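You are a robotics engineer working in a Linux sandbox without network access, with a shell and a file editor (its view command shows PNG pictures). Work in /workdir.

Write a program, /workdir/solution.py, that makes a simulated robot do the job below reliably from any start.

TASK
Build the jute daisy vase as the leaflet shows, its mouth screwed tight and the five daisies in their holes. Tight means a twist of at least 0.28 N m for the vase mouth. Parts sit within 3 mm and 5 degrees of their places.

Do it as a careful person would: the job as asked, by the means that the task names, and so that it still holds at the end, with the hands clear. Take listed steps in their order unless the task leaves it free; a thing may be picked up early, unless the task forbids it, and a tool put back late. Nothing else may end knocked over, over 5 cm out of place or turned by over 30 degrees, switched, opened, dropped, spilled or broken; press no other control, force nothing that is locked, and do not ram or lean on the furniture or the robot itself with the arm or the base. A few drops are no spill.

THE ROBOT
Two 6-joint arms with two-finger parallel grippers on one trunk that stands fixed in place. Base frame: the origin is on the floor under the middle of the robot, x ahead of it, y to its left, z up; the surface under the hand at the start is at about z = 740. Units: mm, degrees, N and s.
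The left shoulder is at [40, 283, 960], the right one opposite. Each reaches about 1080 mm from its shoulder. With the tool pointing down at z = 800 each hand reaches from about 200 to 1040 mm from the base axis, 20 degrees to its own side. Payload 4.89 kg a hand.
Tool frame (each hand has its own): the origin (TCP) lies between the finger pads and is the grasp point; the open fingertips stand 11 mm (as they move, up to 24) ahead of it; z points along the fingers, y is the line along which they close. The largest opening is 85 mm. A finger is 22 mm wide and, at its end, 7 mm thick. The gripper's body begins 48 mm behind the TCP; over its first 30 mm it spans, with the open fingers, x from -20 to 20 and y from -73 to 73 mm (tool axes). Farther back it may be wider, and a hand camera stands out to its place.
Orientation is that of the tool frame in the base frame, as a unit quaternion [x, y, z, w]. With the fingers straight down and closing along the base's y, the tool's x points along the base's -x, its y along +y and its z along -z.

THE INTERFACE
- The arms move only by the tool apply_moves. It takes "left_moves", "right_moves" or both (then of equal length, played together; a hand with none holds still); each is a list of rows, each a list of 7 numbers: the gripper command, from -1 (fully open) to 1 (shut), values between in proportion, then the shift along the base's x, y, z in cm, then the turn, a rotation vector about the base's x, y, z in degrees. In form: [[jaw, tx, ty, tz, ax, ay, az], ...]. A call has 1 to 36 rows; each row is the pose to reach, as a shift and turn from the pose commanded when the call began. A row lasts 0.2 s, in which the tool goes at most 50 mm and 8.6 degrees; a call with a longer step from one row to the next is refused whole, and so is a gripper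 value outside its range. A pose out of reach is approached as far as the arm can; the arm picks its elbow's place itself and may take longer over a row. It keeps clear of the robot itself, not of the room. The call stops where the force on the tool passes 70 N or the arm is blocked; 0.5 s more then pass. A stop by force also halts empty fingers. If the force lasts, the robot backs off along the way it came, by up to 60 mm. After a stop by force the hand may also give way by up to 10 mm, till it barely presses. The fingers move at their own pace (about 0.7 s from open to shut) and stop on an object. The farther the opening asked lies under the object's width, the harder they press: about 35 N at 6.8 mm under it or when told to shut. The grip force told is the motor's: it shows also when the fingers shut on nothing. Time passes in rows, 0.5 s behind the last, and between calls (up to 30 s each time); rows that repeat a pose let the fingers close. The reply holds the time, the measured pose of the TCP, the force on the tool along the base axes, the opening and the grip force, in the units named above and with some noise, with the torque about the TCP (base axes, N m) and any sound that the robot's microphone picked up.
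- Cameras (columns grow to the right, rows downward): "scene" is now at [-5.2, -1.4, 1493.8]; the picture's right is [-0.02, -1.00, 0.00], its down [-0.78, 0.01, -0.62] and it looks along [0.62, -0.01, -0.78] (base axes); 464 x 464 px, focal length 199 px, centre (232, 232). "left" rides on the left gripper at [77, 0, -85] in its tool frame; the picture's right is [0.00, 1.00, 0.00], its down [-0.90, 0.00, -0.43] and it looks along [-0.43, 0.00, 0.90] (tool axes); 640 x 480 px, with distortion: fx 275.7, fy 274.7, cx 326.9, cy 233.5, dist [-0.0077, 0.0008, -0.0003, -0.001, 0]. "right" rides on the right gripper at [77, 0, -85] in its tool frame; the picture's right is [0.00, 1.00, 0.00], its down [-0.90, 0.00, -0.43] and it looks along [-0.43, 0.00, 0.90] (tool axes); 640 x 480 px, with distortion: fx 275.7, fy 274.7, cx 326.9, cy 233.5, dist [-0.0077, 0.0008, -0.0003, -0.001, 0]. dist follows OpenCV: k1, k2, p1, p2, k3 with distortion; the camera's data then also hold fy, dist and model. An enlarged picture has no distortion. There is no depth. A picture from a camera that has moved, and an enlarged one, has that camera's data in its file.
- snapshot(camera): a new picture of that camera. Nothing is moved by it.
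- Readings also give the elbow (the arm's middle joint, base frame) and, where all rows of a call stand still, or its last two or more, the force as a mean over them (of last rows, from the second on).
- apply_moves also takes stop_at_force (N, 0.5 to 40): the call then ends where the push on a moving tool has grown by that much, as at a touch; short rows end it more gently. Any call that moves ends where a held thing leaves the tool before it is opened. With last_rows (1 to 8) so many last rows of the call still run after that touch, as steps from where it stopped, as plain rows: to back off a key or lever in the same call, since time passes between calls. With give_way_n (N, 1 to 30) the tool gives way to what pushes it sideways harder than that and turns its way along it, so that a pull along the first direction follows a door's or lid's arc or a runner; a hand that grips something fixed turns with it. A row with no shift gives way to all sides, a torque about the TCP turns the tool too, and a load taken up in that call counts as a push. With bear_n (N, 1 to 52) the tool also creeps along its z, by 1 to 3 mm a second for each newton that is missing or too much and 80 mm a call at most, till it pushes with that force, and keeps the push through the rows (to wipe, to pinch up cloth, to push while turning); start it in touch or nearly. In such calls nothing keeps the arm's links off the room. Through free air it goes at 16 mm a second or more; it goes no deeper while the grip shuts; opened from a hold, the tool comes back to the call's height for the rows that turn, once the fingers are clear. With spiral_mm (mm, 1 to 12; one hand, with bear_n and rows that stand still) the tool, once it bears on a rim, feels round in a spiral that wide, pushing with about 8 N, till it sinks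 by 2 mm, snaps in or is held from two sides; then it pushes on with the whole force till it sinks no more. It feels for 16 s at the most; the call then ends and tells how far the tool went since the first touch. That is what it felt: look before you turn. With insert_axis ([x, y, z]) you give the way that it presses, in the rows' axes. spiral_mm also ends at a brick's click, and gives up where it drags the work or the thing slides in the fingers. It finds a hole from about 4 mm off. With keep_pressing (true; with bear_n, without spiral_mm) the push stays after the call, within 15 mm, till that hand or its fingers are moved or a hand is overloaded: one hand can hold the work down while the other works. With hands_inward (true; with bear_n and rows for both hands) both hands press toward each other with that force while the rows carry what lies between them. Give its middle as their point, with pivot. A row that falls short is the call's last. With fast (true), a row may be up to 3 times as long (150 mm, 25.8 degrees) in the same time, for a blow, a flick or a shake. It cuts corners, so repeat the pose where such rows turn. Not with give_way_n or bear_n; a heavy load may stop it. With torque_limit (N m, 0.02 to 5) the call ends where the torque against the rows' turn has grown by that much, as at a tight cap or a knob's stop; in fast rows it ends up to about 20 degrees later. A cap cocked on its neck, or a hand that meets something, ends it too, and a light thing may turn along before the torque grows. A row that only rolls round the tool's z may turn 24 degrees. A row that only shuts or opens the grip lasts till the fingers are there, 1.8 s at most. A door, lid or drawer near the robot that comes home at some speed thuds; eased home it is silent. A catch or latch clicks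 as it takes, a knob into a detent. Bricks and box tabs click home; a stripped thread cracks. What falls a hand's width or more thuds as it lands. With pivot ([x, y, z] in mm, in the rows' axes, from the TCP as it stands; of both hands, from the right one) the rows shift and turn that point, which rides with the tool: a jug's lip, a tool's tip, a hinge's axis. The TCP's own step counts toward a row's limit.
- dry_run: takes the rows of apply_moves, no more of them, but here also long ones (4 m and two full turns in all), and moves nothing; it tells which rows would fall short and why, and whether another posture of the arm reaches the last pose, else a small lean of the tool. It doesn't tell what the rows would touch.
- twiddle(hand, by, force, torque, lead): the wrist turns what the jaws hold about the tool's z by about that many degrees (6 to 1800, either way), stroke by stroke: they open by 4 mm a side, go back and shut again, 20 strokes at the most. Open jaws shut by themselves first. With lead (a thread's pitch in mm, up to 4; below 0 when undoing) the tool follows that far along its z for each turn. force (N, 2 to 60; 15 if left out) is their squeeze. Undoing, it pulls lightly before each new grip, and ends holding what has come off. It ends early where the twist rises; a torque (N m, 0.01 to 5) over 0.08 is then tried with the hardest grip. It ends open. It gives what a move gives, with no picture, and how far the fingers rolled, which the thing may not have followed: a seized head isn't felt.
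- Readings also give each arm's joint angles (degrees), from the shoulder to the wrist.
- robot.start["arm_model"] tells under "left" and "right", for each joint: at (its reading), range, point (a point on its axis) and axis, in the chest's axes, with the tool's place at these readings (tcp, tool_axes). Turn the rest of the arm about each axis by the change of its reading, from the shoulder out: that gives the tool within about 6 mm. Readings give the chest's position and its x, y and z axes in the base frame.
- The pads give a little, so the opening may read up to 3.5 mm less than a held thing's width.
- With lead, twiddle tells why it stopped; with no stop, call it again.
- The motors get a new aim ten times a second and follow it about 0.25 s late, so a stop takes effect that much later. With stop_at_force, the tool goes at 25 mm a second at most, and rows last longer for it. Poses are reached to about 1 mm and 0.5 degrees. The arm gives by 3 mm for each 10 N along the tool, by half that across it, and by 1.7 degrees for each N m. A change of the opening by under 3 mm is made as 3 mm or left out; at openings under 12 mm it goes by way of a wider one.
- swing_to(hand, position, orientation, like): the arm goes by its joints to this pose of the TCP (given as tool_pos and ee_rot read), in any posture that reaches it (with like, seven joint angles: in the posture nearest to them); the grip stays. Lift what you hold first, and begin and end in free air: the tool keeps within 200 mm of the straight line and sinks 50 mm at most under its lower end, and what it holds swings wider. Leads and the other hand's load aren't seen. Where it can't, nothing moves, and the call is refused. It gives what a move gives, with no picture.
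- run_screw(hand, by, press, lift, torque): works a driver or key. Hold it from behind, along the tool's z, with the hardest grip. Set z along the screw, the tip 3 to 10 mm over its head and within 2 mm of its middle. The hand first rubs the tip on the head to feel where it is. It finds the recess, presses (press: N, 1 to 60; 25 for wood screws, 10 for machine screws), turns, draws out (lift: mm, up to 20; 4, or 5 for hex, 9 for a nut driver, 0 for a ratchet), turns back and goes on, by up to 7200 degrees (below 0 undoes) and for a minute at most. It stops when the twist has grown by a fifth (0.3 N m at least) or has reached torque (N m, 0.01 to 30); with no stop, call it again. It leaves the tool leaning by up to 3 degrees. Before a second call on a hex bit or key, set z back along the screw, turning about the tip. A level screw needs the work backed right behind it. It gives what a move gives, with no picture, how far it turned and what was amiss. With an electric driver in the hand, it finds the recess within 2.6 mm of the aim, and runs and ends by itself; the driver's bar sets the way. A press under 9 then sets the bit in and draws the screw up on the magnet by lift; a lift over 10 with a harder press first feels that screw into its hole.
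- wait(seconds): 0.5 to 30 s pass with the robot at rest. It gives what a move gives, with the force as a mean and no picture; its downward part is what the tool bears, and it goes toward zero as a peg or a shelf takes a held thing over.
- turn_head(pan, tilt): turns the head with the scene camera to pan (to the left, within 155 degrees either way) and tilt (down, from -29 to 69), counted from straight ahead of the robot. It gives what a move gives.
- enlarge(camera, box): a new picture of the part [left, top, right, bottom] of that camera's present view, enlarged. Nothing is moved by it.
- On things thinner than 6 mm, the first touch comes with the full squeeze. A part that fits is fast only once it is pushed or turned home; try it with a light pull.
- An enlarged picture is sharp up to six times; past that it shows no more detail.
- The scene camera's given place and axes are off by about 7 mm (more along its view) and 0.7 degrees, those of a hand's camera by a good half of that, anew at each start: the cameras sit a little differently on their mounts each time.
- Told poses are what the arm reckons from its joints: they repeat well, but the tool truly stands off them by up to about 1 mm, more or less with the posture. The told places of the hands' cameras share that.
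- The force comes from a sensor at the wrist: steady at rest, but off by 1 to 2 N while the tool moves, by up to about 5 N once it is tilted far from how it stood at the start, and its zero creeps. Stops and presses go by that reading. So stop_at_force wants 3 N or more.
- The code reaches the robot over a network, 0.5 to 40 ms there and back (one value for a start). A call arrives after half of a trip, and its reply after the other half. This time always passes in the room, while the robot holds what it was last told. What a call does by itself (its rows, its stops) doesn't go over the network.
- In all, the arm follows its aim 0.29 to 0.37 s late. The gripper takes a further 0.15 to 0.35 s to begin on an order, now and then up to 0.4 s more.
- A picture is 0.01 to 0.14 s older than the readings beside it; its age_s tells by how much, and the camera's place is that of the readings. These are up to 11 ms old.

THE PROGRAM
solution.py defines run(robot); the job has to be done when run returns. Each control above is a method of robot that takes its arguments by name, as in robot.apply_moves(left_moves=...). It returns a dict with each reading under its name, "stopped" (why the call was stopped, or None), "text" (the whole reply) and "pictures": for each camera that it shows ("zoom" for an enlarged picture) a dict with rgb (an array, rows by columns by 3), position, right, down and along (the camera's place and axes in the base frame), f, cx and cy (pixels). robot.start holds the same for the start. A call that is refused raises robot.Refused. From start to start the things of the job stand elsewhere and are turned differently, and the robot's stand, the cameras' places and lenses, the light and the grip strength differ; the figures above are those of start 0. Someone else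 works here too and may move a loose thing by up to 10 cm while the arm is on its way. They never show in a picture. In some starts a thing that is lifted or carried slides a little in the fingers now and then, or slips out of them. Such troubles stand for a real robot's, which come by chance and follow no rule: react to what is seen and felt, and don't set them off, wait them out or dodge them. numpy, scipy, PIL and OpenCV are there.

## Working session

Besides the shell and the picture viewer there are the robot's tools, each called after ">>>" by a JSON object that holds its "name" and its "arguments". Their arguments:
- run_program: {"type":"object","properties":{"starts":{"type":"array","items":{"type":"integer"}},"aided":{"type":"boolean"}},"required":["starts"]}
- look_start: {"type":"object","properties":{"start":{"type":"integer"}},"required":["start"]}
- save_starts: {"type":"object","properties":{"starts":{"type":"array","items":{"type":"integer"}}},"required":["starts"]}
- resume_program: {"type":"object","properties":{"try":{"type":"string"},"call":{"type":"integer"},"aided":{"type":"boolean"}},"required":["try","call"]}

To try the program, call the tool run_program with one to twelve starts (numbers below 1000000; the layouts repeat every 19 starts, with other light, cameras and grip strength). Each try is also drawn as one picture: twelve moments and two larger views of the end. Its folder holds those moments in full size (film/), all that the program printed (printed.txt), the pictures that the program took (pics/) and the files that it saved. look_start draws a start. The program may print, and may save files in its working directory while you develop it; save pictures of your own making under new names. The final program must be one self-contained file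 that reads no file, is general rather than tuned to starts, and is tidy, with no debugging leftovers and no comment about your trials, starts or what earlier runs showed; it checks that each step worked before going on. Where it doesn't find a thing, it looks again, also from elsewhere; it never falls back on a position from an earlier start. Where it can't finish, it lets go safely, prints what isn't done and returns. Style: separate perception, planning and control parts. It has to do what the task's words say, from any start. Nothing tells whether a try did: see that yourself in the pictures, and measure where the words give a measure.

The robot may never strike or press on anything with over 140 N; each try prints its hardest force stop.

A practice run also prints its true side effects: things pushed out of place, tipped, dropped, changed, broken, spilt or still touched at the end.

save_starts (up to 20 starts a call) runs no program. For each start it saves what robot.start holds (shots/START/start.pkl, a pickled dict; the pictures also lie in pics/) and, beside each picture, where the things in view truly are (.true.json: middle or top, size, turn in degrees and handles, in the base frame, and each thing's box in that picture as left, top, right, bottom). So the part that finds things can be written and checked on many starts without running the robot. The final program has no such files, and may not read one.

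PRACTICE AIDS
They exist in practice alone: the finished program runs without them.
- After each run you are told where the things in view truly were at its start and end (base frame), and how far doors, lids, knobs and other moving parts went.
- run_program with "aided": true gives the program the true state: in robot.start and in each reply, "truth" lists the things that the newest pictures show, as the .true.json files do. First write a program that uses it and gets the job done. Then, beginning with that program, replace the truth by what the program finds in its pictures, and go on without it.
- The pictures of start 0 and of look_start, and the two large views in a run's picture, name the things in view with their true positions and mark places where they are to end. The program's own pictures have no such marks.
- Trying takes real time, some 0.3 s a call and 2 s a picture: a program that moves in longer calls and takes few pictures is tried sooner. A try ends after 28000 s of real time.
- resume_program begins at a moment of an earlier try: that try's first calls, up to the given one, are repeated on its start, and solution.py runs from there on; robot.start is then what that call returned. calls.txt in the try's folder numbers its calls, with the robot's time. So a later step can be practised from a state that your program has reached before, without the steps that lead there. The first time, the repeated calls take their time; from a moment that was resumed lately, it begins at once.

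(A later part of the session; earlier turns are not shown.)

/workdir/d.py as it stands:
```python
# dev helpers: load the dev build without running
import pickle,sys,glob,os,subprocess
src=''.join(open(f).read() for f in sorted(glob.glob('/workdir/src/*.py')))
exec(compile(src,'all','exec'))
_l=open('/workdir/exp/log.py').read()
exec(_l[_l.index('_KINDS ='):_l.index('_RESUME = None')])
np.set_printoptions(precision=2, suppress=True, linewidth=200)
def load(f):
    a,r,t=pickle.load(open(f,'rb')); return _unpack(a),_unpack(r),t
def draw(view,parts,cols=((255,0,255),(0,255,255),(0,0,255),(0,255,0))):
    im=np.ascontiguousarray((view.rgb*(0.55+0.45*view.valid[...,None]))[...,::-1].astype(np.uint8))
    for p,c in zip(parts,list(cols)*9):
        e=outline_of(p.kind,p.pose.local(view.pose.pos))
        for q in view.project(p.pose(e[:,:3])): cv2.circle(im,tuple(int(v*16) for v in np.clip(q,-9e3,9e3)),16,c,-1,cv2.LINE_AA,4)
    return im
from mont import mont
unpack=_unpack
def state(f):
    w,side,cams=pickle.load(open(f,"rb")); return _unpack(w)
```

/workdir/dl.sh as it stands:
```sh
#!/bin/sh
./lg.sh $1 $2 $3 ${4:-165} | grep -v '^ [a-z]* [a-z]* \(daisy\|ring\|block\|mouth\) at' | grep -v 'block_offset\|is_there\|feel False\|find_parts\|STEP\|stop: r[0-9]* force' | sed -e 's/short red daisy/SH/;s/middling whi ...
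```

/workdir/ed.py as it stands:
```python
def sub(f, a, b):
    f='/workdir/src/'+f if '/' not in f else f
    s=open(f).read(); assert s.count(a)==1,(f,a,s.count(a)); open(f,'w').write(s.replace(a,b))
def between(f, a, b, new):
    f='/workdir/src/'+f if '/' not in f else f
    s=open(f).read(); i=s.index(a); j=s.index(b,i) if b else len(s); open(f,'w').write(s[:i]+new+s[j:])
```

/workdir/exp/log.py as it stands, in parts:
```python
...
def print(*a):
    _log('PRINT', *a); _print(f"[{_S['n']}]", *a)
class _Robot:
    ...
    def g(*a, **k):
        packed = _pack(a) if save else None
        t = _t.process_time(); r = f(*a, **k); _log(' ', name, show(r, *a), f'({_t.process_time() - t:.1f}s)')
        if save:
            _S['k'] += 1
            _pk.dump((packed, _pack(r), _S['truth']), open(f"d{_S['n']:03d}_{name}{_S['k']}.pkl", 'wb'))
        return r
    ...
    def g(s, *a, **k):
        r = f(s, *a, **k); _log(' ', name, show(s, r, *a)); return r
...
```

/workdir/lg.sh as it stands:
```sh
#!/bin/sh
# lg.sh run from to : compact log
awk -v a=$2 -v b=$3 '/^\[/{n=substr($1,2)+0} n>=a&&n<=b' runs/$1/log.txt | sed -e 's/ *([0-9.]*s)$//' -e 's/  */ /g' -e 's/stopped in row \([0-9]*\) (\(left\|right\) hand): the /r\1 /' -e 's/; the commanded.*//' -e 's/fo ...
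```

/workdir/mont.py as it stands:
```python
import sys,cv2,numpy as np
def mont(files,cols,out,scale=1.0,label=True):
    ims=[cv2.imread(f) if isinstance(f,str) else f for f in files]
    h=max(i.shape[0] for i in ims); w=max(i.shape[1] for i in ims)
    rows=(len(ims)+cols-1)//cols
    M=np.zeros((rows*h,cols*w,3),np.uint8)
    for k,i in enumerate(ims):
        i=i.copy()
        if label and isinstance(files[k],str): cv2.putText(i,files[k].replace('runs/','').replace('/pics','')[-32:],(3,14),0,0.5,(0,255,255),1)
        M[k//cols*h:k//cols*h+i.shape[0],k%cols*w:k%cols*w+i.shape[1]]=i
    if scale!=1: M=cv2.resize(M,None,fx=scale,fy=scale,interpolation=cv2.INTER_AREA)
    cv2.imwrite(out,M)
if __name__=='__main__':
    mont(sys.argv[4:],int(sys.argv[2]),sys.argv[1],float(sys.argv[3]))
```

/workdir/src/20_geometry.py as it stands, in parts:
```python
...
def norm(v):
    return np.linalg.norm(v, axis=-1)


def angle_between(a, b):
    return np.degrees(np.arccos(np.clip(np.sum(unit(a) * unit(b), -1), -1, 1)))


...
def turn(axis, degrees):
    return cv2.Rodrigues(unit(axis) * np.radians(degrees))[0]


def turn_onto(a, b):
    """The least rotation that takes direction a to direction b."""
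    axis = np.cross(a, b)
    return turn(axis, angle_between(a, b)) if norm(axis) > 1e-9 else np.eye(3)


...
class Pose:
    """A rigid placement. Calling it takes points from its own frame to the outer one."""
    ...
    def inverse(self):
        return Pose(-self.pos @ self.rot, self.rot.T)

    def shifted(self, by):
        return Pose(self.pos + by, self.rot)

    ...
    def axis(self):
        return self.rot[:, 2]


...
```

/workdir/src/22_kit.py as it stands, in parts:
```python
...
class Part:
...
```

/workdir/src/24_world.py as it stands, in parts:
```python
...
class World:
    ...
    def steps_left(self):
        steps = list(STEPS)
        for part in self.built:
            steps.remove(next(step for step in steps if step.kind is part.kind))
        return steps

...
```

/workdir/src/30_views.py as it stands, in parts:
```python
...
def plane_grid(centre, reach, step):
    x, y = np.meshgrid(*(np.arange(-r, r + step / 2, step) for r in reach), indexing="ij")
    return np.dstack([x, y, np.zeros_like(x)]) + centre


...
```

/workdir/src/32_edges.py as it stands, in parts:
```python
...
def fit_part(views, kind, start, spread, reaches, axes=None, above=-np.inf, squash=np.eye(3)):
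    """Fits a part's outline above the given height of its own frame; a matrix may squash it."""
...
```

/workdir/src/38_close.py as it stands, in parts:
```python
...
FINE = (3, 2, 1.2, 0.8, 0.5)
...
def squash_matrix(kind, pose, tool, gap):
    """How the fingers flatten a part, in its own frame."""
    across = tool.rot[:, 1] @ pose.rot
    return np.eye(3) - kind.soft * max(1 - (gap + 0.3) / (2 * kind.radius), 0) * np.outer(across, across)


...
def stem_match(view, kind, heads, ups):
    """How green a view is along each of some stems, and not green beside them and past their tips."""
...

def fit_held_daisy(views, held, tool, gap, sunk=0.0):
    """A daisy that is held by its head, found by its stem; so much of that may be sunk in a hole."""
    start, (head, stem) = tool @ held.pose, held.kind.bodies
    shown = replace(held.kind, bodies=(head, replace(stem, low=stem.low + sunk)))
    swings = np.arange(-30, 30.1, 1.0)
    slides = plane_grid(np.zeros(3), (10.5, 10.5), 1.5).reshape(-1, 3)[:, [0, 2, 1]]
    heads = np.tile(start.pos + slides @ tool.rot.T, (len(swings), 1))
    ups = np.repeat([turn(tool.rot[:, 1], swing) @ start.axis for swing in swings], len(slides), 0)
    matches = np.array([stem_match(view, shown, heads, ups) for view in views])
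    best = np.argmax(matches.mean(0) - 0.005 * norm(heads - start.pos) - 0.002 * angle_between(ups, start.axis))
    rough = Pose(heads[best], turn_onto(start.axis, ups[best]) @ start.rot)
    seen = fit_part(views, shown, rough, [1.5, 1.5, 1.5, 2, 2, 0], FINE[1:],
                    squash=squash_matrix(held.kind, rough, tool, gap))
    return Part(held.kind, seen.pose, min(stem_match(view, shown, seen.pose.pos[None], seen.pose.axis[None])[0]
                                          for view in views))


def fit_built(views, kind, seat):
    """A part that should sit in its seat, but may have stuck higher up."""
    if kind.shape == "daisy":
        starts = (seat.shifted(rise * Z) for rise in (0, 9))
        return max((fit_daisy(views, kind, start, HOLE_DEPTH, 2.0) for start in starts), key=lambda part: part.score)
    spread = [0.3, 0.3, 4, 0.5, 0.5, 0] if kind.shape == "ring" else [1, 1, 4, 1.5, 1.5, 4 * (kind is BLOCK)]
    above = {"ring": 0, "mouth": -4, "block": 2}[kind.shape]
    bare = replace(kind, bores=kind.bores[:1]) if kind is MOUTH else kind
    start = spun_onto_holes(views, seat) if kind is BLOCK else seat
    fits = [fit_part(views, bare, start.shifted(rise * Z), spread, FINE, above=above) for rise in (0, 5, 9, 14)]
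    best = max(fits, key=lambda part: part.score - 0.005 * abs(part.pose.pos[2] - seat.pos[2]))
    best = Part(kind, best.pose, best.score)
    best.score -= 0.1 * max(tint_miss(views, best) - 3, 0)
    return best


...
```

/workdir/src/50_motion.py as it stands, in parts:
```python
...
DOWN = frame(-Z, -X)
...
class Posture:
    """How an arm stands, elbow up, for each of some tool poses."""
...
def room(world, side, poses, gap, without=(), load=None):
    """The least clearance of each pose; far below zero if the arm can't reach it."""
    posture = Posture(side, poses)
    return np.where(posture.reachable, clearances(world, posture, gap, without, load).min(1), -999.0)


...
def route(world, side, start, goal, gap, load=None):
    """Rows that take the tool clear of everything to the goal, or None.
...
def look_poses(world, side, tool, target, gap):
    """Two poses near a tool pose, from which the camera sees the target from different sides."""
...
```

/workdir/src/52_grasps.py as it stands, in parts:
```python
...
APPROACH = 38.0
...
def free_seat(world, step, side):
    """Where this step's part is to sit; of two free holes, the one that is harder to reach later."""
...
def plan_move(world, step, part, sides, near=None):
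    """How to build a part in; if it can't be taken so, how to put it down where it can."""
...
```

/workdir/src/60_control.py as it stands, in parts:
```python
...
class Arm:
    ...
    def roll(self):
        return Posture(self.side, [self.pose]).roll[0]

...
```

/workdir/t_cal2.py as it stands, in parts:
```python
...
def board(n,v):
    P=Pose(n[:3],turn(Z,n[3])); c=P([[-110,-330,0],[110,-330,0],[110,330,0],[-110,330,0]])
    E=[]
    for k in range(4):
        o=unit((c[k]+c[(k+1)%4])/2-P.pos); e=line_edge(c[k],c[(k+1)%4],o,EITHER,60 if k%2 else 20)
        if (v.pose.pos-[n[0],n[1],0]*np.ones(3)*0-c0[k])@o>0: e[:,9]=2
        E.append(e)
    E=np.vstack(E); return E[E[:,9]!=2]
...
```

```bash
cd /workdir && cat > t.py <<'EOF'
from d import *
ims=[]
for f in ['026_start7/d310_fit_held_daisy','026_start7/d320_fit_held_daisy','026_start7/d568_fit_built','026_start0/d581_fit_held_daisy','026_start0/d661_fit_held_daisy','026_start0/d721_fit_held_daisy']:
    a,r,t=load(glob.glob('runs/'+f+'*')[0])
    for v in a[0]: ims.append(draw(v,[r]))
    if '568' in f: print([x for x in t if x['name'].startswith(('midd'))][0])
cv2.imwrite('/tmp/m.png',np.vstack([np.hstack([cv2.resize(i,(480,400)) for i in ims[k:k+4]]) for k in (0,4,8)]))
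EOF
OMP_NUM_THREADS=1 python3 t.py; ./dl.sh 026_start0 560 850 150 | grep -v ' pm '
```

```text
{'name': 'middling twine daisy', 'centre': [811.0, -95.0, 758.0], 'size': [29.0, 29.0, 79.0], 'yaw': 162.0, 'tilt': 80, 'foot_top_z': [733.0, 783.0]}
[567 984] refit MI at [470.47 73.8 755.88] tilt 79.3 score 0.69 err [1.3 1.01 0.38] tt 80 moved 1.2
[573 992] grip True gap 22.8 of 29.0 squeeze 7.6
[577 998] fhd MI at [657.77 57. 1042.21] tilt 1.3 score 0.69 err [0.09 0.57 0.22] tt 1 slid [-1.42 -0.21 1.79] t
[581 1003] fhd MI at [656.54 55.44 981.93] tilt 1.2 score 0.38 err [0.99 1.01 0.94] tt 1 slid [-0.26 -0.08 -0.02
[581 1003] PRINT MI: it can't be made out in the fingers; looking again.
[608 1055] refit MI at [540.39 73.58 754.54] tilt 79.5 score 0.74 err [0.32 -0.16 -0.83] tt 80 moved 1.1
[614 1064] grip True gap 23.3 of 29.0 squeeze 8.4
[618 1070] fhd MI at [655.58 56.31 1042.28] tilt 0.4 score 0.79 err [0.76 0.12 -0.72] tt 1 slid [0.75 0.4 -0.46
[622 1075] fhd MI at [655.6 56.44 981.48] tilt 0.4 score 0.53 err [-0.13 0.42 -0.51] tt 1 slid [0.4 0.32 -1.18]
[630 1081] fhd MI at [655.33 56.99 952.96] tilt 2.9 score 0.52 err [0.43 0.61 -0.99] tt 1 slid [1.46 0.2 -1.06]
[634 1084] fit_built MI at [655.53 54.72 957.98] tilt 0.8 score 0.47 err [0.03 1.74 3.98] tt 3 off [-0.57 -0.7 3.48]
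[638 1093] refit TA at [726.99 -143.49 847.75] tilt 2.4 score 0.69 err [-0.37 0.41 -2.21] tt 2 moved 1.4
[644 1102] grip True gap 35.3 of 42.0 squeeze 4.5
[649 1110] fhd TA at [675.62 55.1 1066.28] tilt 0.5 score 0.77 err [0.23 0.26 -1.72] tt 1 slid [-0.05 0.71 0.46] tu
[653 1115] fhd TA at [675.76 55.65 1005.39] tilt 0.2 score 0.50 err [0.62 0.57 -1.61] tt 1 slid [0.05 -0.08 0.1] tu
[661 1122] fhd TA at [674.84 55.13 976.57] tilt 1.7 score 0.38 err [1.98 -0.74 -2.4] tt 1 slid [-0.33 -0.21 0.28] t
[661 1122] PRINT TA: it can't be made out in the fingers; looking again.
[704 1211] refit TA at [508.98 8.09 760.84] tilt 78.7 score 0.77 err [0.45 0.84 -0.37] tt 79 moved 1.6
[710 1219] grip True gap 34.8 of 42.0 squeeze 4.3
[714 1227] fhd TA at [676.42 54.51 1062.8] tilt 3.4 score 0.80 err [0.88 0.8 -1.12] tt 4 slid [2.56 0.8 3.1] turned
[717 1228] fhd TA at [675.32 56.13 1066.43] tilt 0.1 score 0.78 err [0.26 0.18 -0.57] tt 1 slid [-0.17 -0.24 -0.49]
[721 1233] fhd TA at [675.46 55.38 1005.65] tilt 1.6 score 0.39 err [0.31 -0.92 -0.33] tt 1 slid [0.41 0.18 -0.12] 
[721 1233] PRINT TA: it can't be made out in the fingers; looking again.
[764 1321] refit TA at [531.14 32.04 760.91] tilt 78.8 score 0.70 err [0.55 -0.09 -0.23] tt 79 moved 1.3
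[770 1329] grip True gap 34.8 of 42.0 squeeze 3.6
[774 1337] fhd TA at [675.57 55.53 1063.85] tilt 0.1 score 0.80 err [0.67 0.56 -0.15] tt 2 slid [1.91 0.22 0.97] tu
[778 1342] fhd TA at [675.7 56.77 1005.07] tilt 1.6 score 0.42 err [0.46 0.44 0.09] tt 2 slid [0.57 0.38 -1.41] tur
[778 1342] PRINT TA: it can't be made out in the fingers; looking again.
[821 1430] refit TA at [526.35 29.74 760.78] tilt 78.7 score 0.72 err [0.87 0.52 -0.44] tt 79 moved 1.6
[827 1438] grip True gap 34.8 of 42.0 squeeze 4.1
[831 1446] fhd TA at [675.17 56.05 1066.34] tilt 0.4 score 0.78 err [0.35 0.32 0.34] tt 0 slid [0.72 0.48 -0.22] tu
[835 1450] fhd TA at [675.41 55.49 1005.31] tilt 0.5 score 0.50 err [1.1 0.7 0.32] tt 0 slid [-0.23 -0.09 -0.32] tu
[843 1457] fhd TA at [674.95 55.29 978.32] tilt 0.4 score 0.50 err [1.11 0.61 0.32] tt 0 slid [-0.21 -0.06 0.2] tur
[847 1460] fit_built TA at [676.08 53.15 977.75] tilt 0.3 score 0.49 err [0.86 0.1 -0.25] tt 3 off [0.78 -2.4 -0.75]
[847 1460] PRINT The vase is built.
```

View /tmp/m.png

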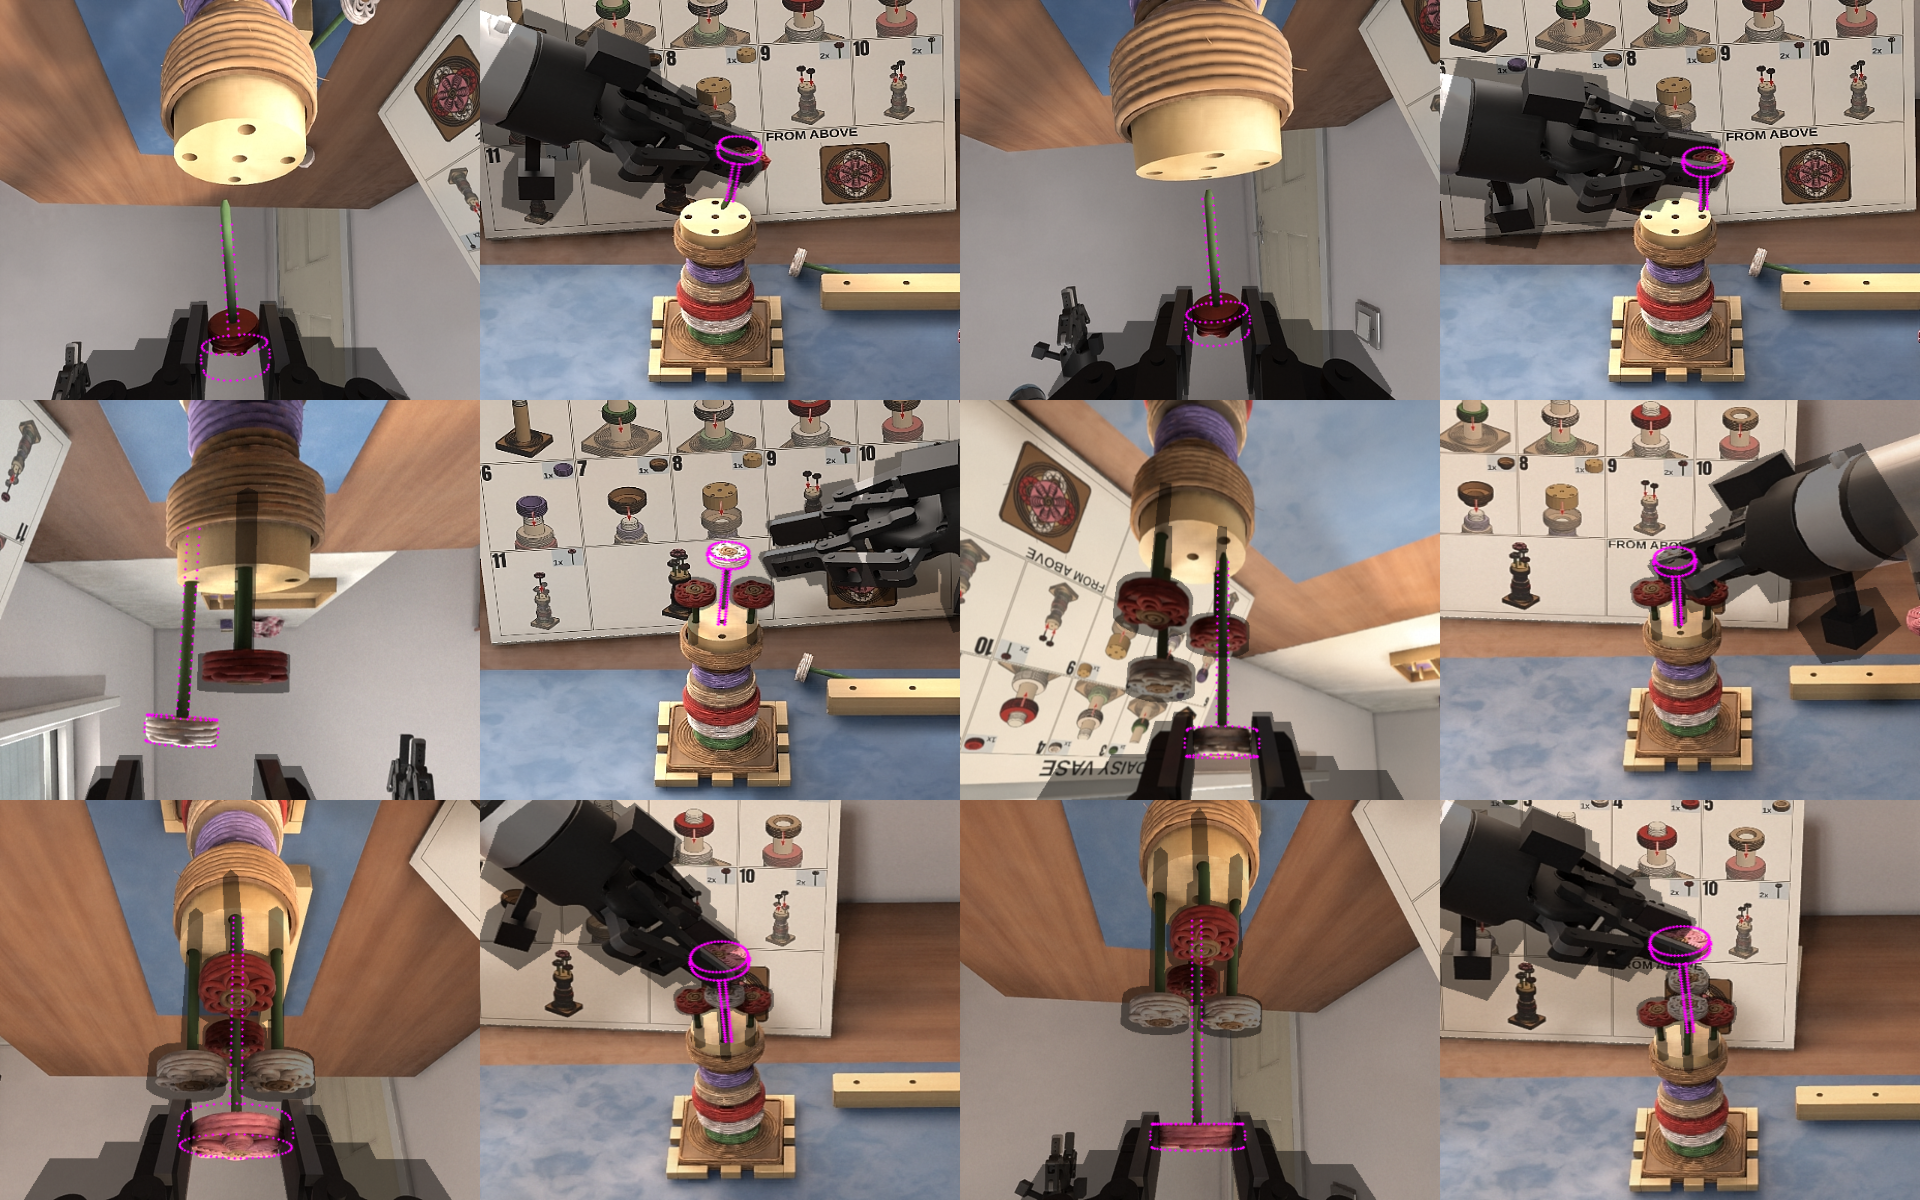

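```bash
cd /workdir && cat > t.py <<'EOF'
from d import *
def askew(run,s,rf,side,gap):
    w=state(f'runs/{run}/s{s}.pkl'); a,r,t=load(glob.glob(f'runs/{run}/d{rf}_refit*')[0])
    part=min(w.loose,key=lambda p:norm(p.pose.pos-r.pose.pos)); part.pose=r.pose
    step=w.steps_left()[0]; g=plan_move(w,step,part,[side]).grasp
    held=Part(part.kind,g.tool.inverse()@part.pose); w.loose.remove(part)
    seat=free_seat(w,step,side); print(run,'seat',seat.pos,'built',[(p.pose.pos,p.pose.axis) for p in w.built[7:]],'held',held.pose.pos,'slant',g.slant)
    for spin in range(0,360,10):
        tool=seat@Pose(rot=turn(Z,spin))@held.pose.inverse()
        off=angle_between(tool.rot[:,1],side*X)
        if off<45: print('  ',round(off),[room(w,side,[tool.shifted(2*Z),tool@Pose(-APPROACH*Z)],g_).round(1) for g_ in (gap,gap+9,38)])
askew('026_start14',285,290,-1,23.6); askew('026_start2',264,269,1,22.9)
def noway(run,s,side):
    w=state(f'runs/{run}/s{s}.pkl'); print(run,s,[(p.kind.name[:5],p.pose.pos) for p in w.loose], w.board.pos,w.leaflet.pos)
    step=w.steps_left()[0]
    for part in [p for p in w.loose if p.kind is step.kind]:
        pl=plan_move(w,step,part,[1,-1]); g=pl.grasp; k=part.kind
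        ps=look_poses(w,g.side,g.tool,part.pose((k.top+k.bottom)/2*Z),85)
        park=Pose([440,530*g.side,1050],DOWN)
        print('  side',g.side,[ (p.pos.round(0),room(w,g.side,[p],85).round(0),Posture(g.side,[p]).roll.round(0),Posture(g.side,[p]).stretch.round(0),route(w,g.side,park,p,85) is not None) for p in ps], route(w,g.side,ps[0],ps[1],85) is not None)
noway('026_start4',379,1); noway('026_start3',360,-1); noway('026_start3',497,-1)
EOF
OMP_NUM_THREADS=1 python3 t.py
```

```text
026_start14 seat [725.02 -26.88 932.5 ] built [(array([723.34, -64.17, 932.5 ]), array([-0.02,  0.  ,  1.  ]))] held [-0.   -0.   19.34] slant 70
   1 [array([-3.6, -3.4]), array([-0.3, -0.2]), array([2.2, 2.2])]
   11 [array([-3.7, -3.6]), array([-3.4, -3.2]), array([-3.1, -3. ])]
   21 [array([-4.1, -3.7]), array([-4.3, -3.4]), array([-4.5, -3.2])]
   31 [array([-4.1, -3.9]), array([-4.3, -3.6]), array([-4.5, -3.3])]
   41 [array([  -3.9, -999. ]), array([  -4.2, -999. ]), array([  -4.5, -999. ])]
   39 [array([-3.9, -3.6]), array([-4.2, -3.4]), array([-4.4, -3.2])]
   29 [array([-3.9, -3.7]), array([-4.1, -3.6]), array([-4.2, -3.4])]
   19 [array([-3.8, -3.9]), array([-3.7, -3.6]), array([-3.6, -3.4])]
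   9 [array([-4. , -3.9]), array([-2.1, -2. ]), array([0.4, 0.4])]
026_start2 seat [774.46  34.82 932.5 ] built [(array([774.62,  73.19, 932.5 ]), array([ 0.03, -0.04,  1.  ]))] held [ 0.    0.   19.34] slant 70
   41 [array([-999., -999.]), array([-999., -999.]), array([-999., -999.])]
   31 [array([  -4.1, -999. ]), array([  -4.4, -999. ]), array([  -4.5, -999. ])]
   21 [array([-4.2, -3.9]), array([-4.1, -3.8]), array([-3.7, -3.4])]
   11 [array([-4. , -3.7]), array([-3.9, -3.7]), array([-2.9, -2.8])]
   1 [array([-3.8, -3.1]), array([0.6, 1. ]), array([3.6, 3.9])]
   9 [array([-3.7, -3.4]), array([-3.3, -3.1]), array([-1.4, -1.2])]
   19 [array([-3.9, -3.6]), array([-3.6, -3.3]), array([-3.4, -3.1])]
   29 [array([-4.3, -3.8]), array([-4.5, -3.5]), array([-4.3, -3.3])]
   39 [array([-4.2, -3.9]), array([-4.3, -3.7]), array([-4.5, -3.5])]
026_start4 379 [('middl', array([783.08,   2.9 , 754.68])), ('middl', array([ 665.59, -284.99,  753.8 ])), ('tall ', array([624.64, -64.12, 769.56]))] [625.18 104.7  749.  ] [814.02  75.11 740.  ]
  side 1 [(array([788.,  49., 875.]), array([26.]), array([24.]), array([722.]), True), (array([711., -28., 856.]), array([33.]), array([17.]), array([697.]), True)] True
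  side 1 [(array([ 659., -286.,  856.]), array([78.]), array([129.]), array([781.]), True), (array([ 693., -226.,  863.]), array([79.]), array([136.]), array([808.]), False)] True
026_start3 360 [('tall ', array([724.  , -48.5 , 769.74])), ('middl', array([767.99, -90.11, 744.04]))] [624.69 -45.54 749.  ] [806.06 -54.12 740.  ]
  side -1 [(array([ 707., -188.,  844.]), array([55.]), array([-22.]), array([436.]), True), (array([ 733., -110.,  887.]), array([18.]), array([-17.]), array([562.]), True)] True
026_start3 497 [('tall ', array([724.24, -48.44, 769.67]))] [624.69 -45.54 749.  ] [805.88 -54.1  740.  ]
  side 1 [(array([743., -56., 868.]), array([19.]), array([-120.]), array([713.]), False), (array([ 682., -139.,  875.]), array([28.]), array([-133.]), array([743.]), True)] False
```

```bash
cd /workdir && python3 - <<'EOF'
from ed import *
between('38_close.py','def fit_held_daisy(','def fit_built','''def fit_held_daisy(views, held, tool, gap, slide=12.0, swing=42.0):
    """A daisy that is held by its head, and may have slid and swung by so much between the pads."""
    kind, start = held.kind, tool @ held.pose
    slides = plane_grid(np.zeros(3), (slide, slide), 1.5).reshape(-1, 3)[:, [0, 2, 1]] @ tool.rot.T
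    roughs = []
    for swings in np.arange(-swing, swing, 1.0).reshape(-1, 6):
        heads = np.tile(start.pos + slides, (len(swings), 1))
        ups = np.repeat([turn(tool.rot[:, 1], angle) @ start.axis for angle in swings], len(slides), 0)
        matches = np.mean([stem_match(view, kind, heads, ups) for view in views], 0) - 0.003 * norm(heads - start.pos)
        best = np.argmax(matches)
        roughs.append(Part(kind, Pose(heads[best], turn_onto(start.axis, ups[best]) @ start.rot), matches[best]))
    fits = []
    for rough in [Part(kind, start), *sorted(roughs, key=lambda part: -part.score)[:5]]:
        seen = fit_part(views, kind, rough.pose, [2, 2, 2, 2.5, 2.5, 0], FINE,
                        squash=squash_matrix(kind, rough.pose, tool, gap))
        stem = np.mean([stem_match(view, kind, seen.pose.pos[None], seen.pose.axis[None]) for view in views])
        fits.append(Part(kind, seen.pose, (seen.score + stem) / 2))
    return max(fits, key=lambda part: part.score)


''')
EOF
cat > t.py <<'EOF'
from d import *
from multiprocessing import Pool
cv2.setNumThreads(1)
def err(p,t):
    w=p.kind.name.split()[0]; c=p.pose((p.kind.top+p.kind.bottom)/2*Z)
    x=min([x for x in t if x['name'].startswith(w)],key=lambda x:norm(np.array(x['centre'])-c))
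    return norm(c-x['centre']), abs(angle_between(p.pose.axis,Z)-x['tilt']), c-x['centre']
def one(f):
    a,r,t=load(f)
    if a[4]>0: return None
    n=fit_held_daisy(*a[:4])
    tipz=(a[2]@a[1].pose)(a[1].kind.bottom*Z)[2]
    e0,e1=err(r,t),err(n,t)
    return f[9:23],r.kind.name[:3],round(tipz),e0[0],e0[1],r.score,e1[0],e1[1],n.score,e1[2]
R=[x for x in Pool(2).map(one,sorted(glob.glob('runs/026*/d*_fit_held_daisy*'))) if x]
for x in R:
    if x[6]>1.8 or x[7]>2.2 or x[8]<0.55 or x[4]>3: print(x[0],x[1],x[2],'old %.1f %.1f %.2f new %.1f %.1f %.2f'%x[3:9],x[9])
print(len(R),np.sqrt(np.mean(np.array([x[3:9] for x in R])**2,0)),np.median([x[3:9] for x in R],0))
EOF
time OMP_NUM_THREADS=1 python3 t.py
```

```text
start0/d351_fi sho 911 old 2.7 4.7 0.74 new 2.7 4.8 0.83 [ 0.79  2.34 -1.  ]
start0/d355_fi sho 907 old 2.0 3.4 0.66 new 3.8 1.2 0.78 [0.81 3.7  0.31]
start0/d577_fi mid 968 old 0.6 0.3 0.69 new 2.1 1.1 0.81 [0.06 0.5  2.06]
start0/d581_fi mid 907 old 1.7 0.2 0.38 new 2.0 0.6 0.71 [1.27 1.47 0.52]
start0/d649_fi tal 968 old 1.8 0.5 0.77 new 2.6 0.3 0.82 [ 0.22  0.25 -2.56]
start0/d653_fi tal 907 old 1.8 0.8 0.50 new 8.6 0.1 0.68 [ 0.34  8.56 -0.23]
start0/d714_fi tal 968 old 1.6 0.6 0.80 new 2.1 1.1 0.87 [ 0.79  1.13 -1.59]
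start0/d778_fi tal 907 old 0.6 0.4 0.42 new 7.8 0.8 0.69 [-0.06  7.51 -2.16]
start3/d344_fi mid 946 old 2.0 1.0 0.79 new 2.4 1.1 0.79 [ 0.03 -2.28 -0.66]
start3/d348_fi mid 907 old 1.9 1.0 0.78 new 2.4 1.6 0.80 [-0.05 -2.12 -1.09]
start3/d461_fi mid 968 old 1.0 0.5 0.70 new 5.3 4.0 0.79 [-0.8  -1.76 -4.96]
start3/d465_fi mid 907 old 1.2 0.3 0.72 new 2.6 2.9 0.71 [-0.92 -2.21 -0.95]
start4/d285_fi sho 911 old 1.0 3.6 0.85 new 1.2 0.8 0.84 [0.15 0.21 1.17]
start4/d289_fi sho 907 old 1.5 4.8 0.85 new 0.3 1.1 0.83 [-0.17  0.12  0.23]
start7/d310_fi sho 911 old 7.3 13.3 0.64 new 8.7 1.8 0.60 [ 0.32 -3.94  7.71]
start7/d313_fi sho 911 old 2.1 10.5 0.59 new 1.2 2.4 0.72 [-0.96 -0.2  -0.67]
start7/d316_fi sho 911 old 2.9 8.9 0.74 new 1.3 0.2 0.79 [-1.25 -0.31 -0.02]
start7/d320_fi sho 907 old 2.0 8.6 0.68 new 1.4 2.1 0.76 [-1.19 -0.19 -0.67]
start7/d331_fi sho 911 old 1.6 6.5 0.73 new 0.8 1.7 0.80 [-0.24 -0.74  0.09]
start7/d335_fi sho 907 old 1.2 8.5 0.73 new 1.5 0.5 0.76 [-0.14 -1.44 -0.12]
start7/d344_fi sho 911 old 2.0 9.2 0.72 new 1.4 1.8 0.79 [-0.96 -0.88 -0.36]
start7/d348_fi sho 907 old 2.0 8.7 0.71 new 1.1 1.5 0.77 [-0.71 -0.6   0.52]
start7/d359_fi sho 911 old 2.8 5.2 0.73 new 1.1 1.9 0.78 [-1.04  0.03 -0.25]
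start7/d363_fi sho 907 old 1.8 6.5 0.73 new 1.5 1.5 0.78 [-1.32 -0.51 -0.34]
start7/d625_fi mid 947 old 5.7 0.4 0.80 new 5.4 0.1 0.82 [ 1.22 -4.52 -2.7 ]
start7/d628_fi mid 947 old 6.7 0.8 0.64 new 7.1 0.4 0.80 [-2.18 -5.08 -4.4 ]
start7/d635_fi mid 907 old 2.7 1.1 0.82 new 3.0 0.7 0.82 [-0.69 -2.49 -1.6 ]
start7/d644_fi mid 946 old 3.1 1.4 0.83 new 3.1 1.4 0.84 [ 0.15 -2.56 -1.75]
start7/d648_fi mid 907 old 3.9 1.9 0.33 new 7.8 16.7 0.65 [ 0.1  -5.02 -6.02]
start7/d684_fi mid 947 old 1.8 0.2 0.67 new 2.8 0.0 0.69 [-0.4  -0.61 -2.75]
start7/d687_fi mid 946 old 1.8 0.0 0.85 new 1.8 0.0 0.76 [ 0.6  -0.34 -1.7 ]
start7/d707_fi mid 946 old 69.1 74.6 0.13 new 70.4 80.0 0.20 [ -0.97  51.53 -48.  ]
start7/d762_fi mid 946 old 12.4 1.7 -0.04 new 7.2 0.4 0.74 [ 0.63 -0.97  7.09]
start7/d829_fi mid 946 old 2.6 0.3 0.77 new 3.1 0.0 0.82 [-1.98  0.8  -2.19]
start7/d832_fi mid 946 old 15.1 0.3 0.24 new 17.6 0.3 0.57 [ 1.33 -0.84 17.53]
start7/d867_fi mid 946 old 1.7 0.3 0.83 new 1.8 0.3 0.86 [-0.8  -0.5  -1.55]
start7/d882_fi mid 946 old 5.1 0.9 0.73 new 2.9 0.8 0.75 [-0.66 -1.65  2.29]
start7/d892_fi mid 914 old 4.2 0.5 0.61 new 4.3 0.4 0.75 [ 0.42 -0.38  4.3 ]
85 [8.09 8.73 0.73 8.33 8.95 0.79] [1.36 0.75 0.76 1.35 0.69 0.8 ]
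real	0m15.754s
user	0m28.328s
sys	0m0.858s
```

```bash
cd /workdir && wc -l src/*.py && cat build.sh && cat src/10_head.py src/20_geometry.py src/22_kit.py src/24_world.py
```

```text
   18 src/10_head.py
   88 src/20_geometry.py
  171 src/22_kit.py
   52 src/24_world.py
  139 src/30_views.py
  145 src/32_edges.py
   65 src/34_fixtures.py
  226 src/36_parts.py
  142 src/38_close.py
  163 src/50_motion.py
  200 src/52_grasps.py
  162 src/60_control.py
  443 src/70_job.py
 2014 total
#!/bin/sh
cd /workdir && cat src/*.py "$@" > solution.py && python3 -c "import ast;ast.parse(open('solution.py').read())" && wc -l solution.py
"""Builds the jute daisy vase: five rings, the screwed mouth, the stem block and five daisies.

Parts of this file: kit and geometry, perception, planning, control, and the job itself.
Lengths are in mm and angles in degrees; poses are in the base frame unless said otherwise.
"""
from collections import Counter
from contextlib import contextmanager, suppress
from copy import copy
from dataclasses import dataclass, field, replace
from functools import lru_cache
from itertools import combinations, product

import cv2
import numpy as np
from scipy import ndimage
from scipy.optimize import least_squares
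from scipy.spatial.transform import Rotation

# ======================================================================================
# Geometry
# ======================================================================================

X, Y, Z = np.eye(3)


def unit(v):
    v = np.asarray(v, float)
    return v / np.linalg.norm(v, axis=-1, keepdims=True)


def norm(v):
    return np.linalg.norm(v, axis=-1)


def angle_between(a, b):
    return np.degrees(np.arccos(np.clip(np.sum(unit(a) * unit(b), -1), -1, 1)))


def signed_angle(a, b, axis):
    return np.degrees(np.arctan2(np.cross(a, b) @ axis, a @ b - (a @ axis) * (b @ axis)))


def heading(degrees):
    return np.array([np.cos(np.radians(degrees)), np.sin(np.radians(degrees)), 0.0])


def turn(axis, degrees):
    return cv2.Rodrigues(unit(axis) * np.radians(degrees))[0]


def turn_onto(a, b):
    """The least rotation that takes direction a to direction b."""
    axis = np.cross(a, b)
    return turn(axis, angle_between(a, b)) if norm(axis) > 1e-9 else np.eye(3)


def rotation_vector(rot):
    return np.degrees(Rotation.from_matrix(rot).as_rotvec())


def frame(z, x=None):
    """Axes with the given z, and with x as near to the given one as can be."""
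    z = unit(z)
    x = np.asarray(x, float) if x is not None else X if abs(z[0]) < 0.8 else Y
    x = unit(x - z * (x @ z))
    return np.column_stack([x, np.cross(z, x), z])


def at_height(point, z):
    return np.array([point[0], point[1], z])


class Pose:
    """A rigid placement. Calling it takes points from its own frame to the outer one."""

    def __init__(self, pos=(0, 0, 0), rot=np.eye(3)):
        self.pos, self.rot = np.array(pos, float), np.array(rot, float)

    def __call__(self, points):
        return np.asarray(points, float) @ self.rot.T + self.pos

    def __matmul__(self, other):
        return Pose(self(other.pos), self.rot @ other.rot)

    def local(self, points):
        return (np.asarray(points, float) - self.pos) @ self.rot

    def inverse(self):
        return Pose(-self.pos @ self.rot, self.rot.T)

    def shifted(self, by):
        return Pose(self.pos + by, self.rot)

    def turned(self, rot, about):
        return Pose(about + rot @ (self.pos - about), rot @ self.rot)

    @property
    def axis(self):
        return self.rot[:, 2]


def small_pose(v):
    """A pose from three shifts and three turns."""
    return Pose(v[:3], cv2.Rodrigues(np.radians(np.asarray(v[3:6], float)))[0])


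@dataclass(frozen=True)
class Cylinder:
    """A cylinder along z, in the frame of the thing that it belongs to."""
    low: float
    high: float
    radius: float
    bevel: float = 0.0
    x: float = 0.0
    y: float = 0.0

    def distance(self, p):
        out = np.hypot(p[..., 0] - self.x, p[..., 1] - self.y) - self.radius
        return corner_distance(np.stack([out, np.maximum(self.low - p[..., 2], p[..., 2] - self.high)], -1))

    def surface(self, spacing=6.0):
        heights = np.linspace(self.low, self.high, int((self.high - self.low) / spacing) + 2)
        around = np.linspace(0, 360, max(4, int(2 * np.pi * self.radius / spacing)), endpoint=False)
        return np.array([self.radius * heading(a) + [self.x, self.y, z] for a in around for z in heights])


@dataclass(frozen=True)
class Box:
    """A box along the axes of the thing that it belongs to, between two corners."""
    low: tuple
    high: tuple

    def distance(self, p):
        return corner_distance(np.maximum(np.subtract(self.low, p), np.subtract(p, self.high)))

    def surface(self, spacing=np.inf):
        """Points along the twelve edges."""
        ticks = [np.linspace(a, b, int((b - a) / spacing) + 2) for a, b in zip(self.low, self.high)]
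        points = np.array(list(product(*ticks)))
        return points[np.sum((points == self.low) | (points == self.high), 1) >= 2]


def corner_distance(beyond):
    return norm(np.maximum(beyond, 0)) + np.minimum(beyond.max(-1), 0)


# ======================================================================================
# The kit and the robot's hand
# ======================================================================================

TABLE_Z = 740.0
BOARD_Z = TABLE_Z + 9


@dataclass(frozen=True)
class Kind:
    """A kind of part. Its z points up once it is built in; the first body is the one to grip."""
    name: str
    shape: str
    tint: tuple          # log red/green, log blue/green and log brightness, against the board's
    bodies: tuple
    bores: tuple = ()

    @property
    def radius(self):
        return self.bodies[0].radius

    @property
    def soft(self):
        """Whether it gives between the fingers."""
        return self.shape in ("ring", "daisy")

    @property
    def pinch(self):
        """How far under its width the fingers are to shut."""
        return {"ring": 0.44 * self.radius, "daisy": 8.5}.get(self.shape, 10.0)

    @property
    def top(self):
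        return max(body.high for body in self.bodies)

    @property
    def bottom(self):
        return min(body.low for body in self.bodies)


def ring(name, diameter, tint):
    return Kind(f"{name} ring", "ring", tint, (Cylinder(-9.5, 9.5, diameter / 2, 2.3),), (Cylinder(-9.5, 9.5, 14.65),))


def daisy(name, diameter, length, tint):
    return Kind(f"{name} daisy", "daisy", tint,
                (Cylinder(-4.5, 4.5, diameter / 2, 0.7), Cylinder(4.5 - length, -4.5, 2.3)))


HOLE_DEPTH = 22.0
HOLES = {"middle": (0, 0), "far": (19.2, 0), "near": (-19.2, 0), "left": (0, 19.2), "right": (0, -19.2)}
RINGS = (ring("green", 47, (-0.05, -0.56, 0.03)), ring("cream", 55, (0.23, -0.25, 0.60)),
         ring("red", 59, (0.98, -0.25, -0.13)), ring("beige", 52, (0.34, -0.39, 0.32)),
         ring("purple", 43, (0.32, 0.09, 0.24)))
MOUTH = Kind("vase mouth", "mouth", (0.41, -0.44, 0.04), (Cylinder(-3, 15, 29.8, 1.0), Cylinder(-15, -3, 20)),
             (Cylinder(1, 15, 26.05), Cylinder(-15, 1, 14.6)))
BLOCK = Kind("stem block", "block", (0.30, -0.45, 0.52), (Cylinder(-13, 13, 25.15),),
             tuple(Cylinder(13 - HOLE_DEPTH, 13, 2.83, 0, *at) for at in HOLES.values()))
SHORT = daisy("short red", 29, 57, (1.02, -0.24, -0.40))
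MIDDLING = daisy("middling white", 29, 79, (0.22, -0.21, 0.30))
TALL = daisy("tall pink", 42, 103, (0.64, -0.08, 0.00))
POST = Kind("post", "post", (0.17, -0.22, 0.74), (Cylinder(-15, -2.5, 13.5), Cylinder(-2.5, 0, 11)))
ROUND_KINDS = (*RINGS, MOUTH, BLOCK)
DAISY_KINDS = (SHORT, MIDDLING, TALL)
THREAD_LENGTH, THREAD_PITCH = 9.0, 3.0

# The board's frame lies in the middle of its top, the leaflet's in the middle of its lower edge.
BOARD = Box((-110, -330, -9), (110, 330, 0))
NEST = Box((-53, -53, 0), (53, 53, 16))
RACK = Box((43, -313, 0), (65, -87, 24))
RACK_HOLES = [(54, -200 + 48 * k) for k in range(-2, 3)]
RACK_HOLE_DEPTH = 22.0
POST_HEIGHT = 126.0
LEAFLET = Box((0, -210, 0), (100, 210, 282))
LEAFLET_LEAN = 20.0
WALL_BEHIND_LEAFLET = 140.0


@dataclass(eq=False)
class Part:
    kind: Kind
    pose: Pose
    score: float = 0.0

    def distance(self, points):
        local = self.pose.local(points)
        return np.min([body.distance(local) for body in self.kind.bodies], 0)

    def hulls(self, grow=0.0):
        return [self.pose(Cylinder(b.low - grow, b.high + grow, b.radius + grow).surface()) for b in self.kind.bodies]


@dataclass(frozen=True)
class Step:
    """One part of the leaflet: what it is put on, and where it then sits in that thing's frame."""
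    kind: Kind
    base: Kind
    places: tuple


def daisy_step(kind, *holes):
    return Step(kind, BLOCK, tuple((*HOLES[hole], BLOCK.bores[0].low - kind.bottom) for hole in holes))


STEPS = (*(Step(kind, POST, ((0, 0, -101 + 19 * k),)) for k, kind in enumerate(RINGS)),
         Step(MOUTH, POST, ((0, 0, THREAD_LENGTH),)), Step(BLOCK, MOUTH, ((0, 0, 14),)),
         *[daisy_step(SHORT, "left", "right")] * 2, *[daisy_step(MIDDLING, "far", "near")] * 2,
         daisy_step(TALL, "middle"))


MAX_GAP = 85.0


def tip_ahead(gap):
    """How far the fingertips stand ahead of the TCP at this opening."""
    return np.sqrt(57.15 ** 2 - (gap / 2 - 4.9) ** 2) - 32.0


def finger_boxes(gap):
    """The two fingers in the tool frame, from their tips back."""
    y, z = gap / 2, tip_ahead(gap)
    steps = ((11, 7, 0, 6), (11, 13, 6, 28), (14, 22, 28, 40), (19, 32, 40, 62))
    return [Box((-x, min(s * y, s * (y + thick)), z - back), (x, max(s * y, s * (y + thick)), z - front))
            for x, thick, front, back in steps for s in (1, -1)]


HAND_BOXES = (Box((-20, -24, -70), (20, 24, -48)), Box((-20, -68, -90), (20, 68, -55)),
              Box((-37, -37, -160), (37, 37, -90)), Box((-54, -16, -122), (-31, 16, -80)),
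              Box((64, -23, -116), (98, 23, -81)))


@dataclass(eq=False)
class World:
    """What the robot knows of the table: the fixtures, the loose parts and the parts built in."""
    board: Pose
    post: Part
    leaflet: Pose = None
    loose: list = field(default_factory=list)
    built: list = field(default_factory=list)

    def steps_left(self):
        steps = list(STEPS)
        for part in self.built:
            steps.remove(next(step for step in steps if step.kind is part.kind))
        return steps

    def base_of(self, step):
        return next(part for part in [self.post, *self.built] if part.kind is step.base)

    def vase_top(self):
        return max(part.pose.pos[2] + part.kind.top for part in [self.post, *self.built])

    @contextmanager
    def reserved(self, kind, seat):
        """Keeps the hands clear of a seat in which a part may be."""
        part = Part(kind, seat)
        self.loose.append(part)
        try:
            yield part
        finally:
            self.loose.remove(part)

    def fixture_distances(self, points):
        local = self.board.local(points)
        distances = [np.minimum(points[..., 2] - TABLE_Z, BOARD.distance(local)), NEST.distance(local),
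                     RACK.distance(local), Cylinder(-POST_HEIGHT, 0, 14).distance(self.post.pose.local(points))]
        if self.leaflet is not None:
            face = self.leaflet @ Pose(rot=turn(Y, LEAFLET_LEAN))
            distances += [LEAFLET.distance(face.local(points)), WALL_BEHIND_LEAFLET - self.leaflet.local(points)[..., 0]]
        return distances

    def distances(self, points, without=()):
        """How far the points are from each thing; parts that are far from all of them are left out."""
        flat = points.reshape(-1, 3)
        around = Box(flat.min(0, initial=np.inf), flat.max(0, initial=-np.inf))
        near = [part for part in self.loose + self.built if part not in without
                and around.distance(part.pose.pos) < 30 + max(part.kind.radius + 5, -part.kind.bottom)]
        return np.array(self.fixture_distances(points) + [part.distance(points) for part in near])

    def distance(self, points, without=()):
        return self.distances(points, without).min(0)
```

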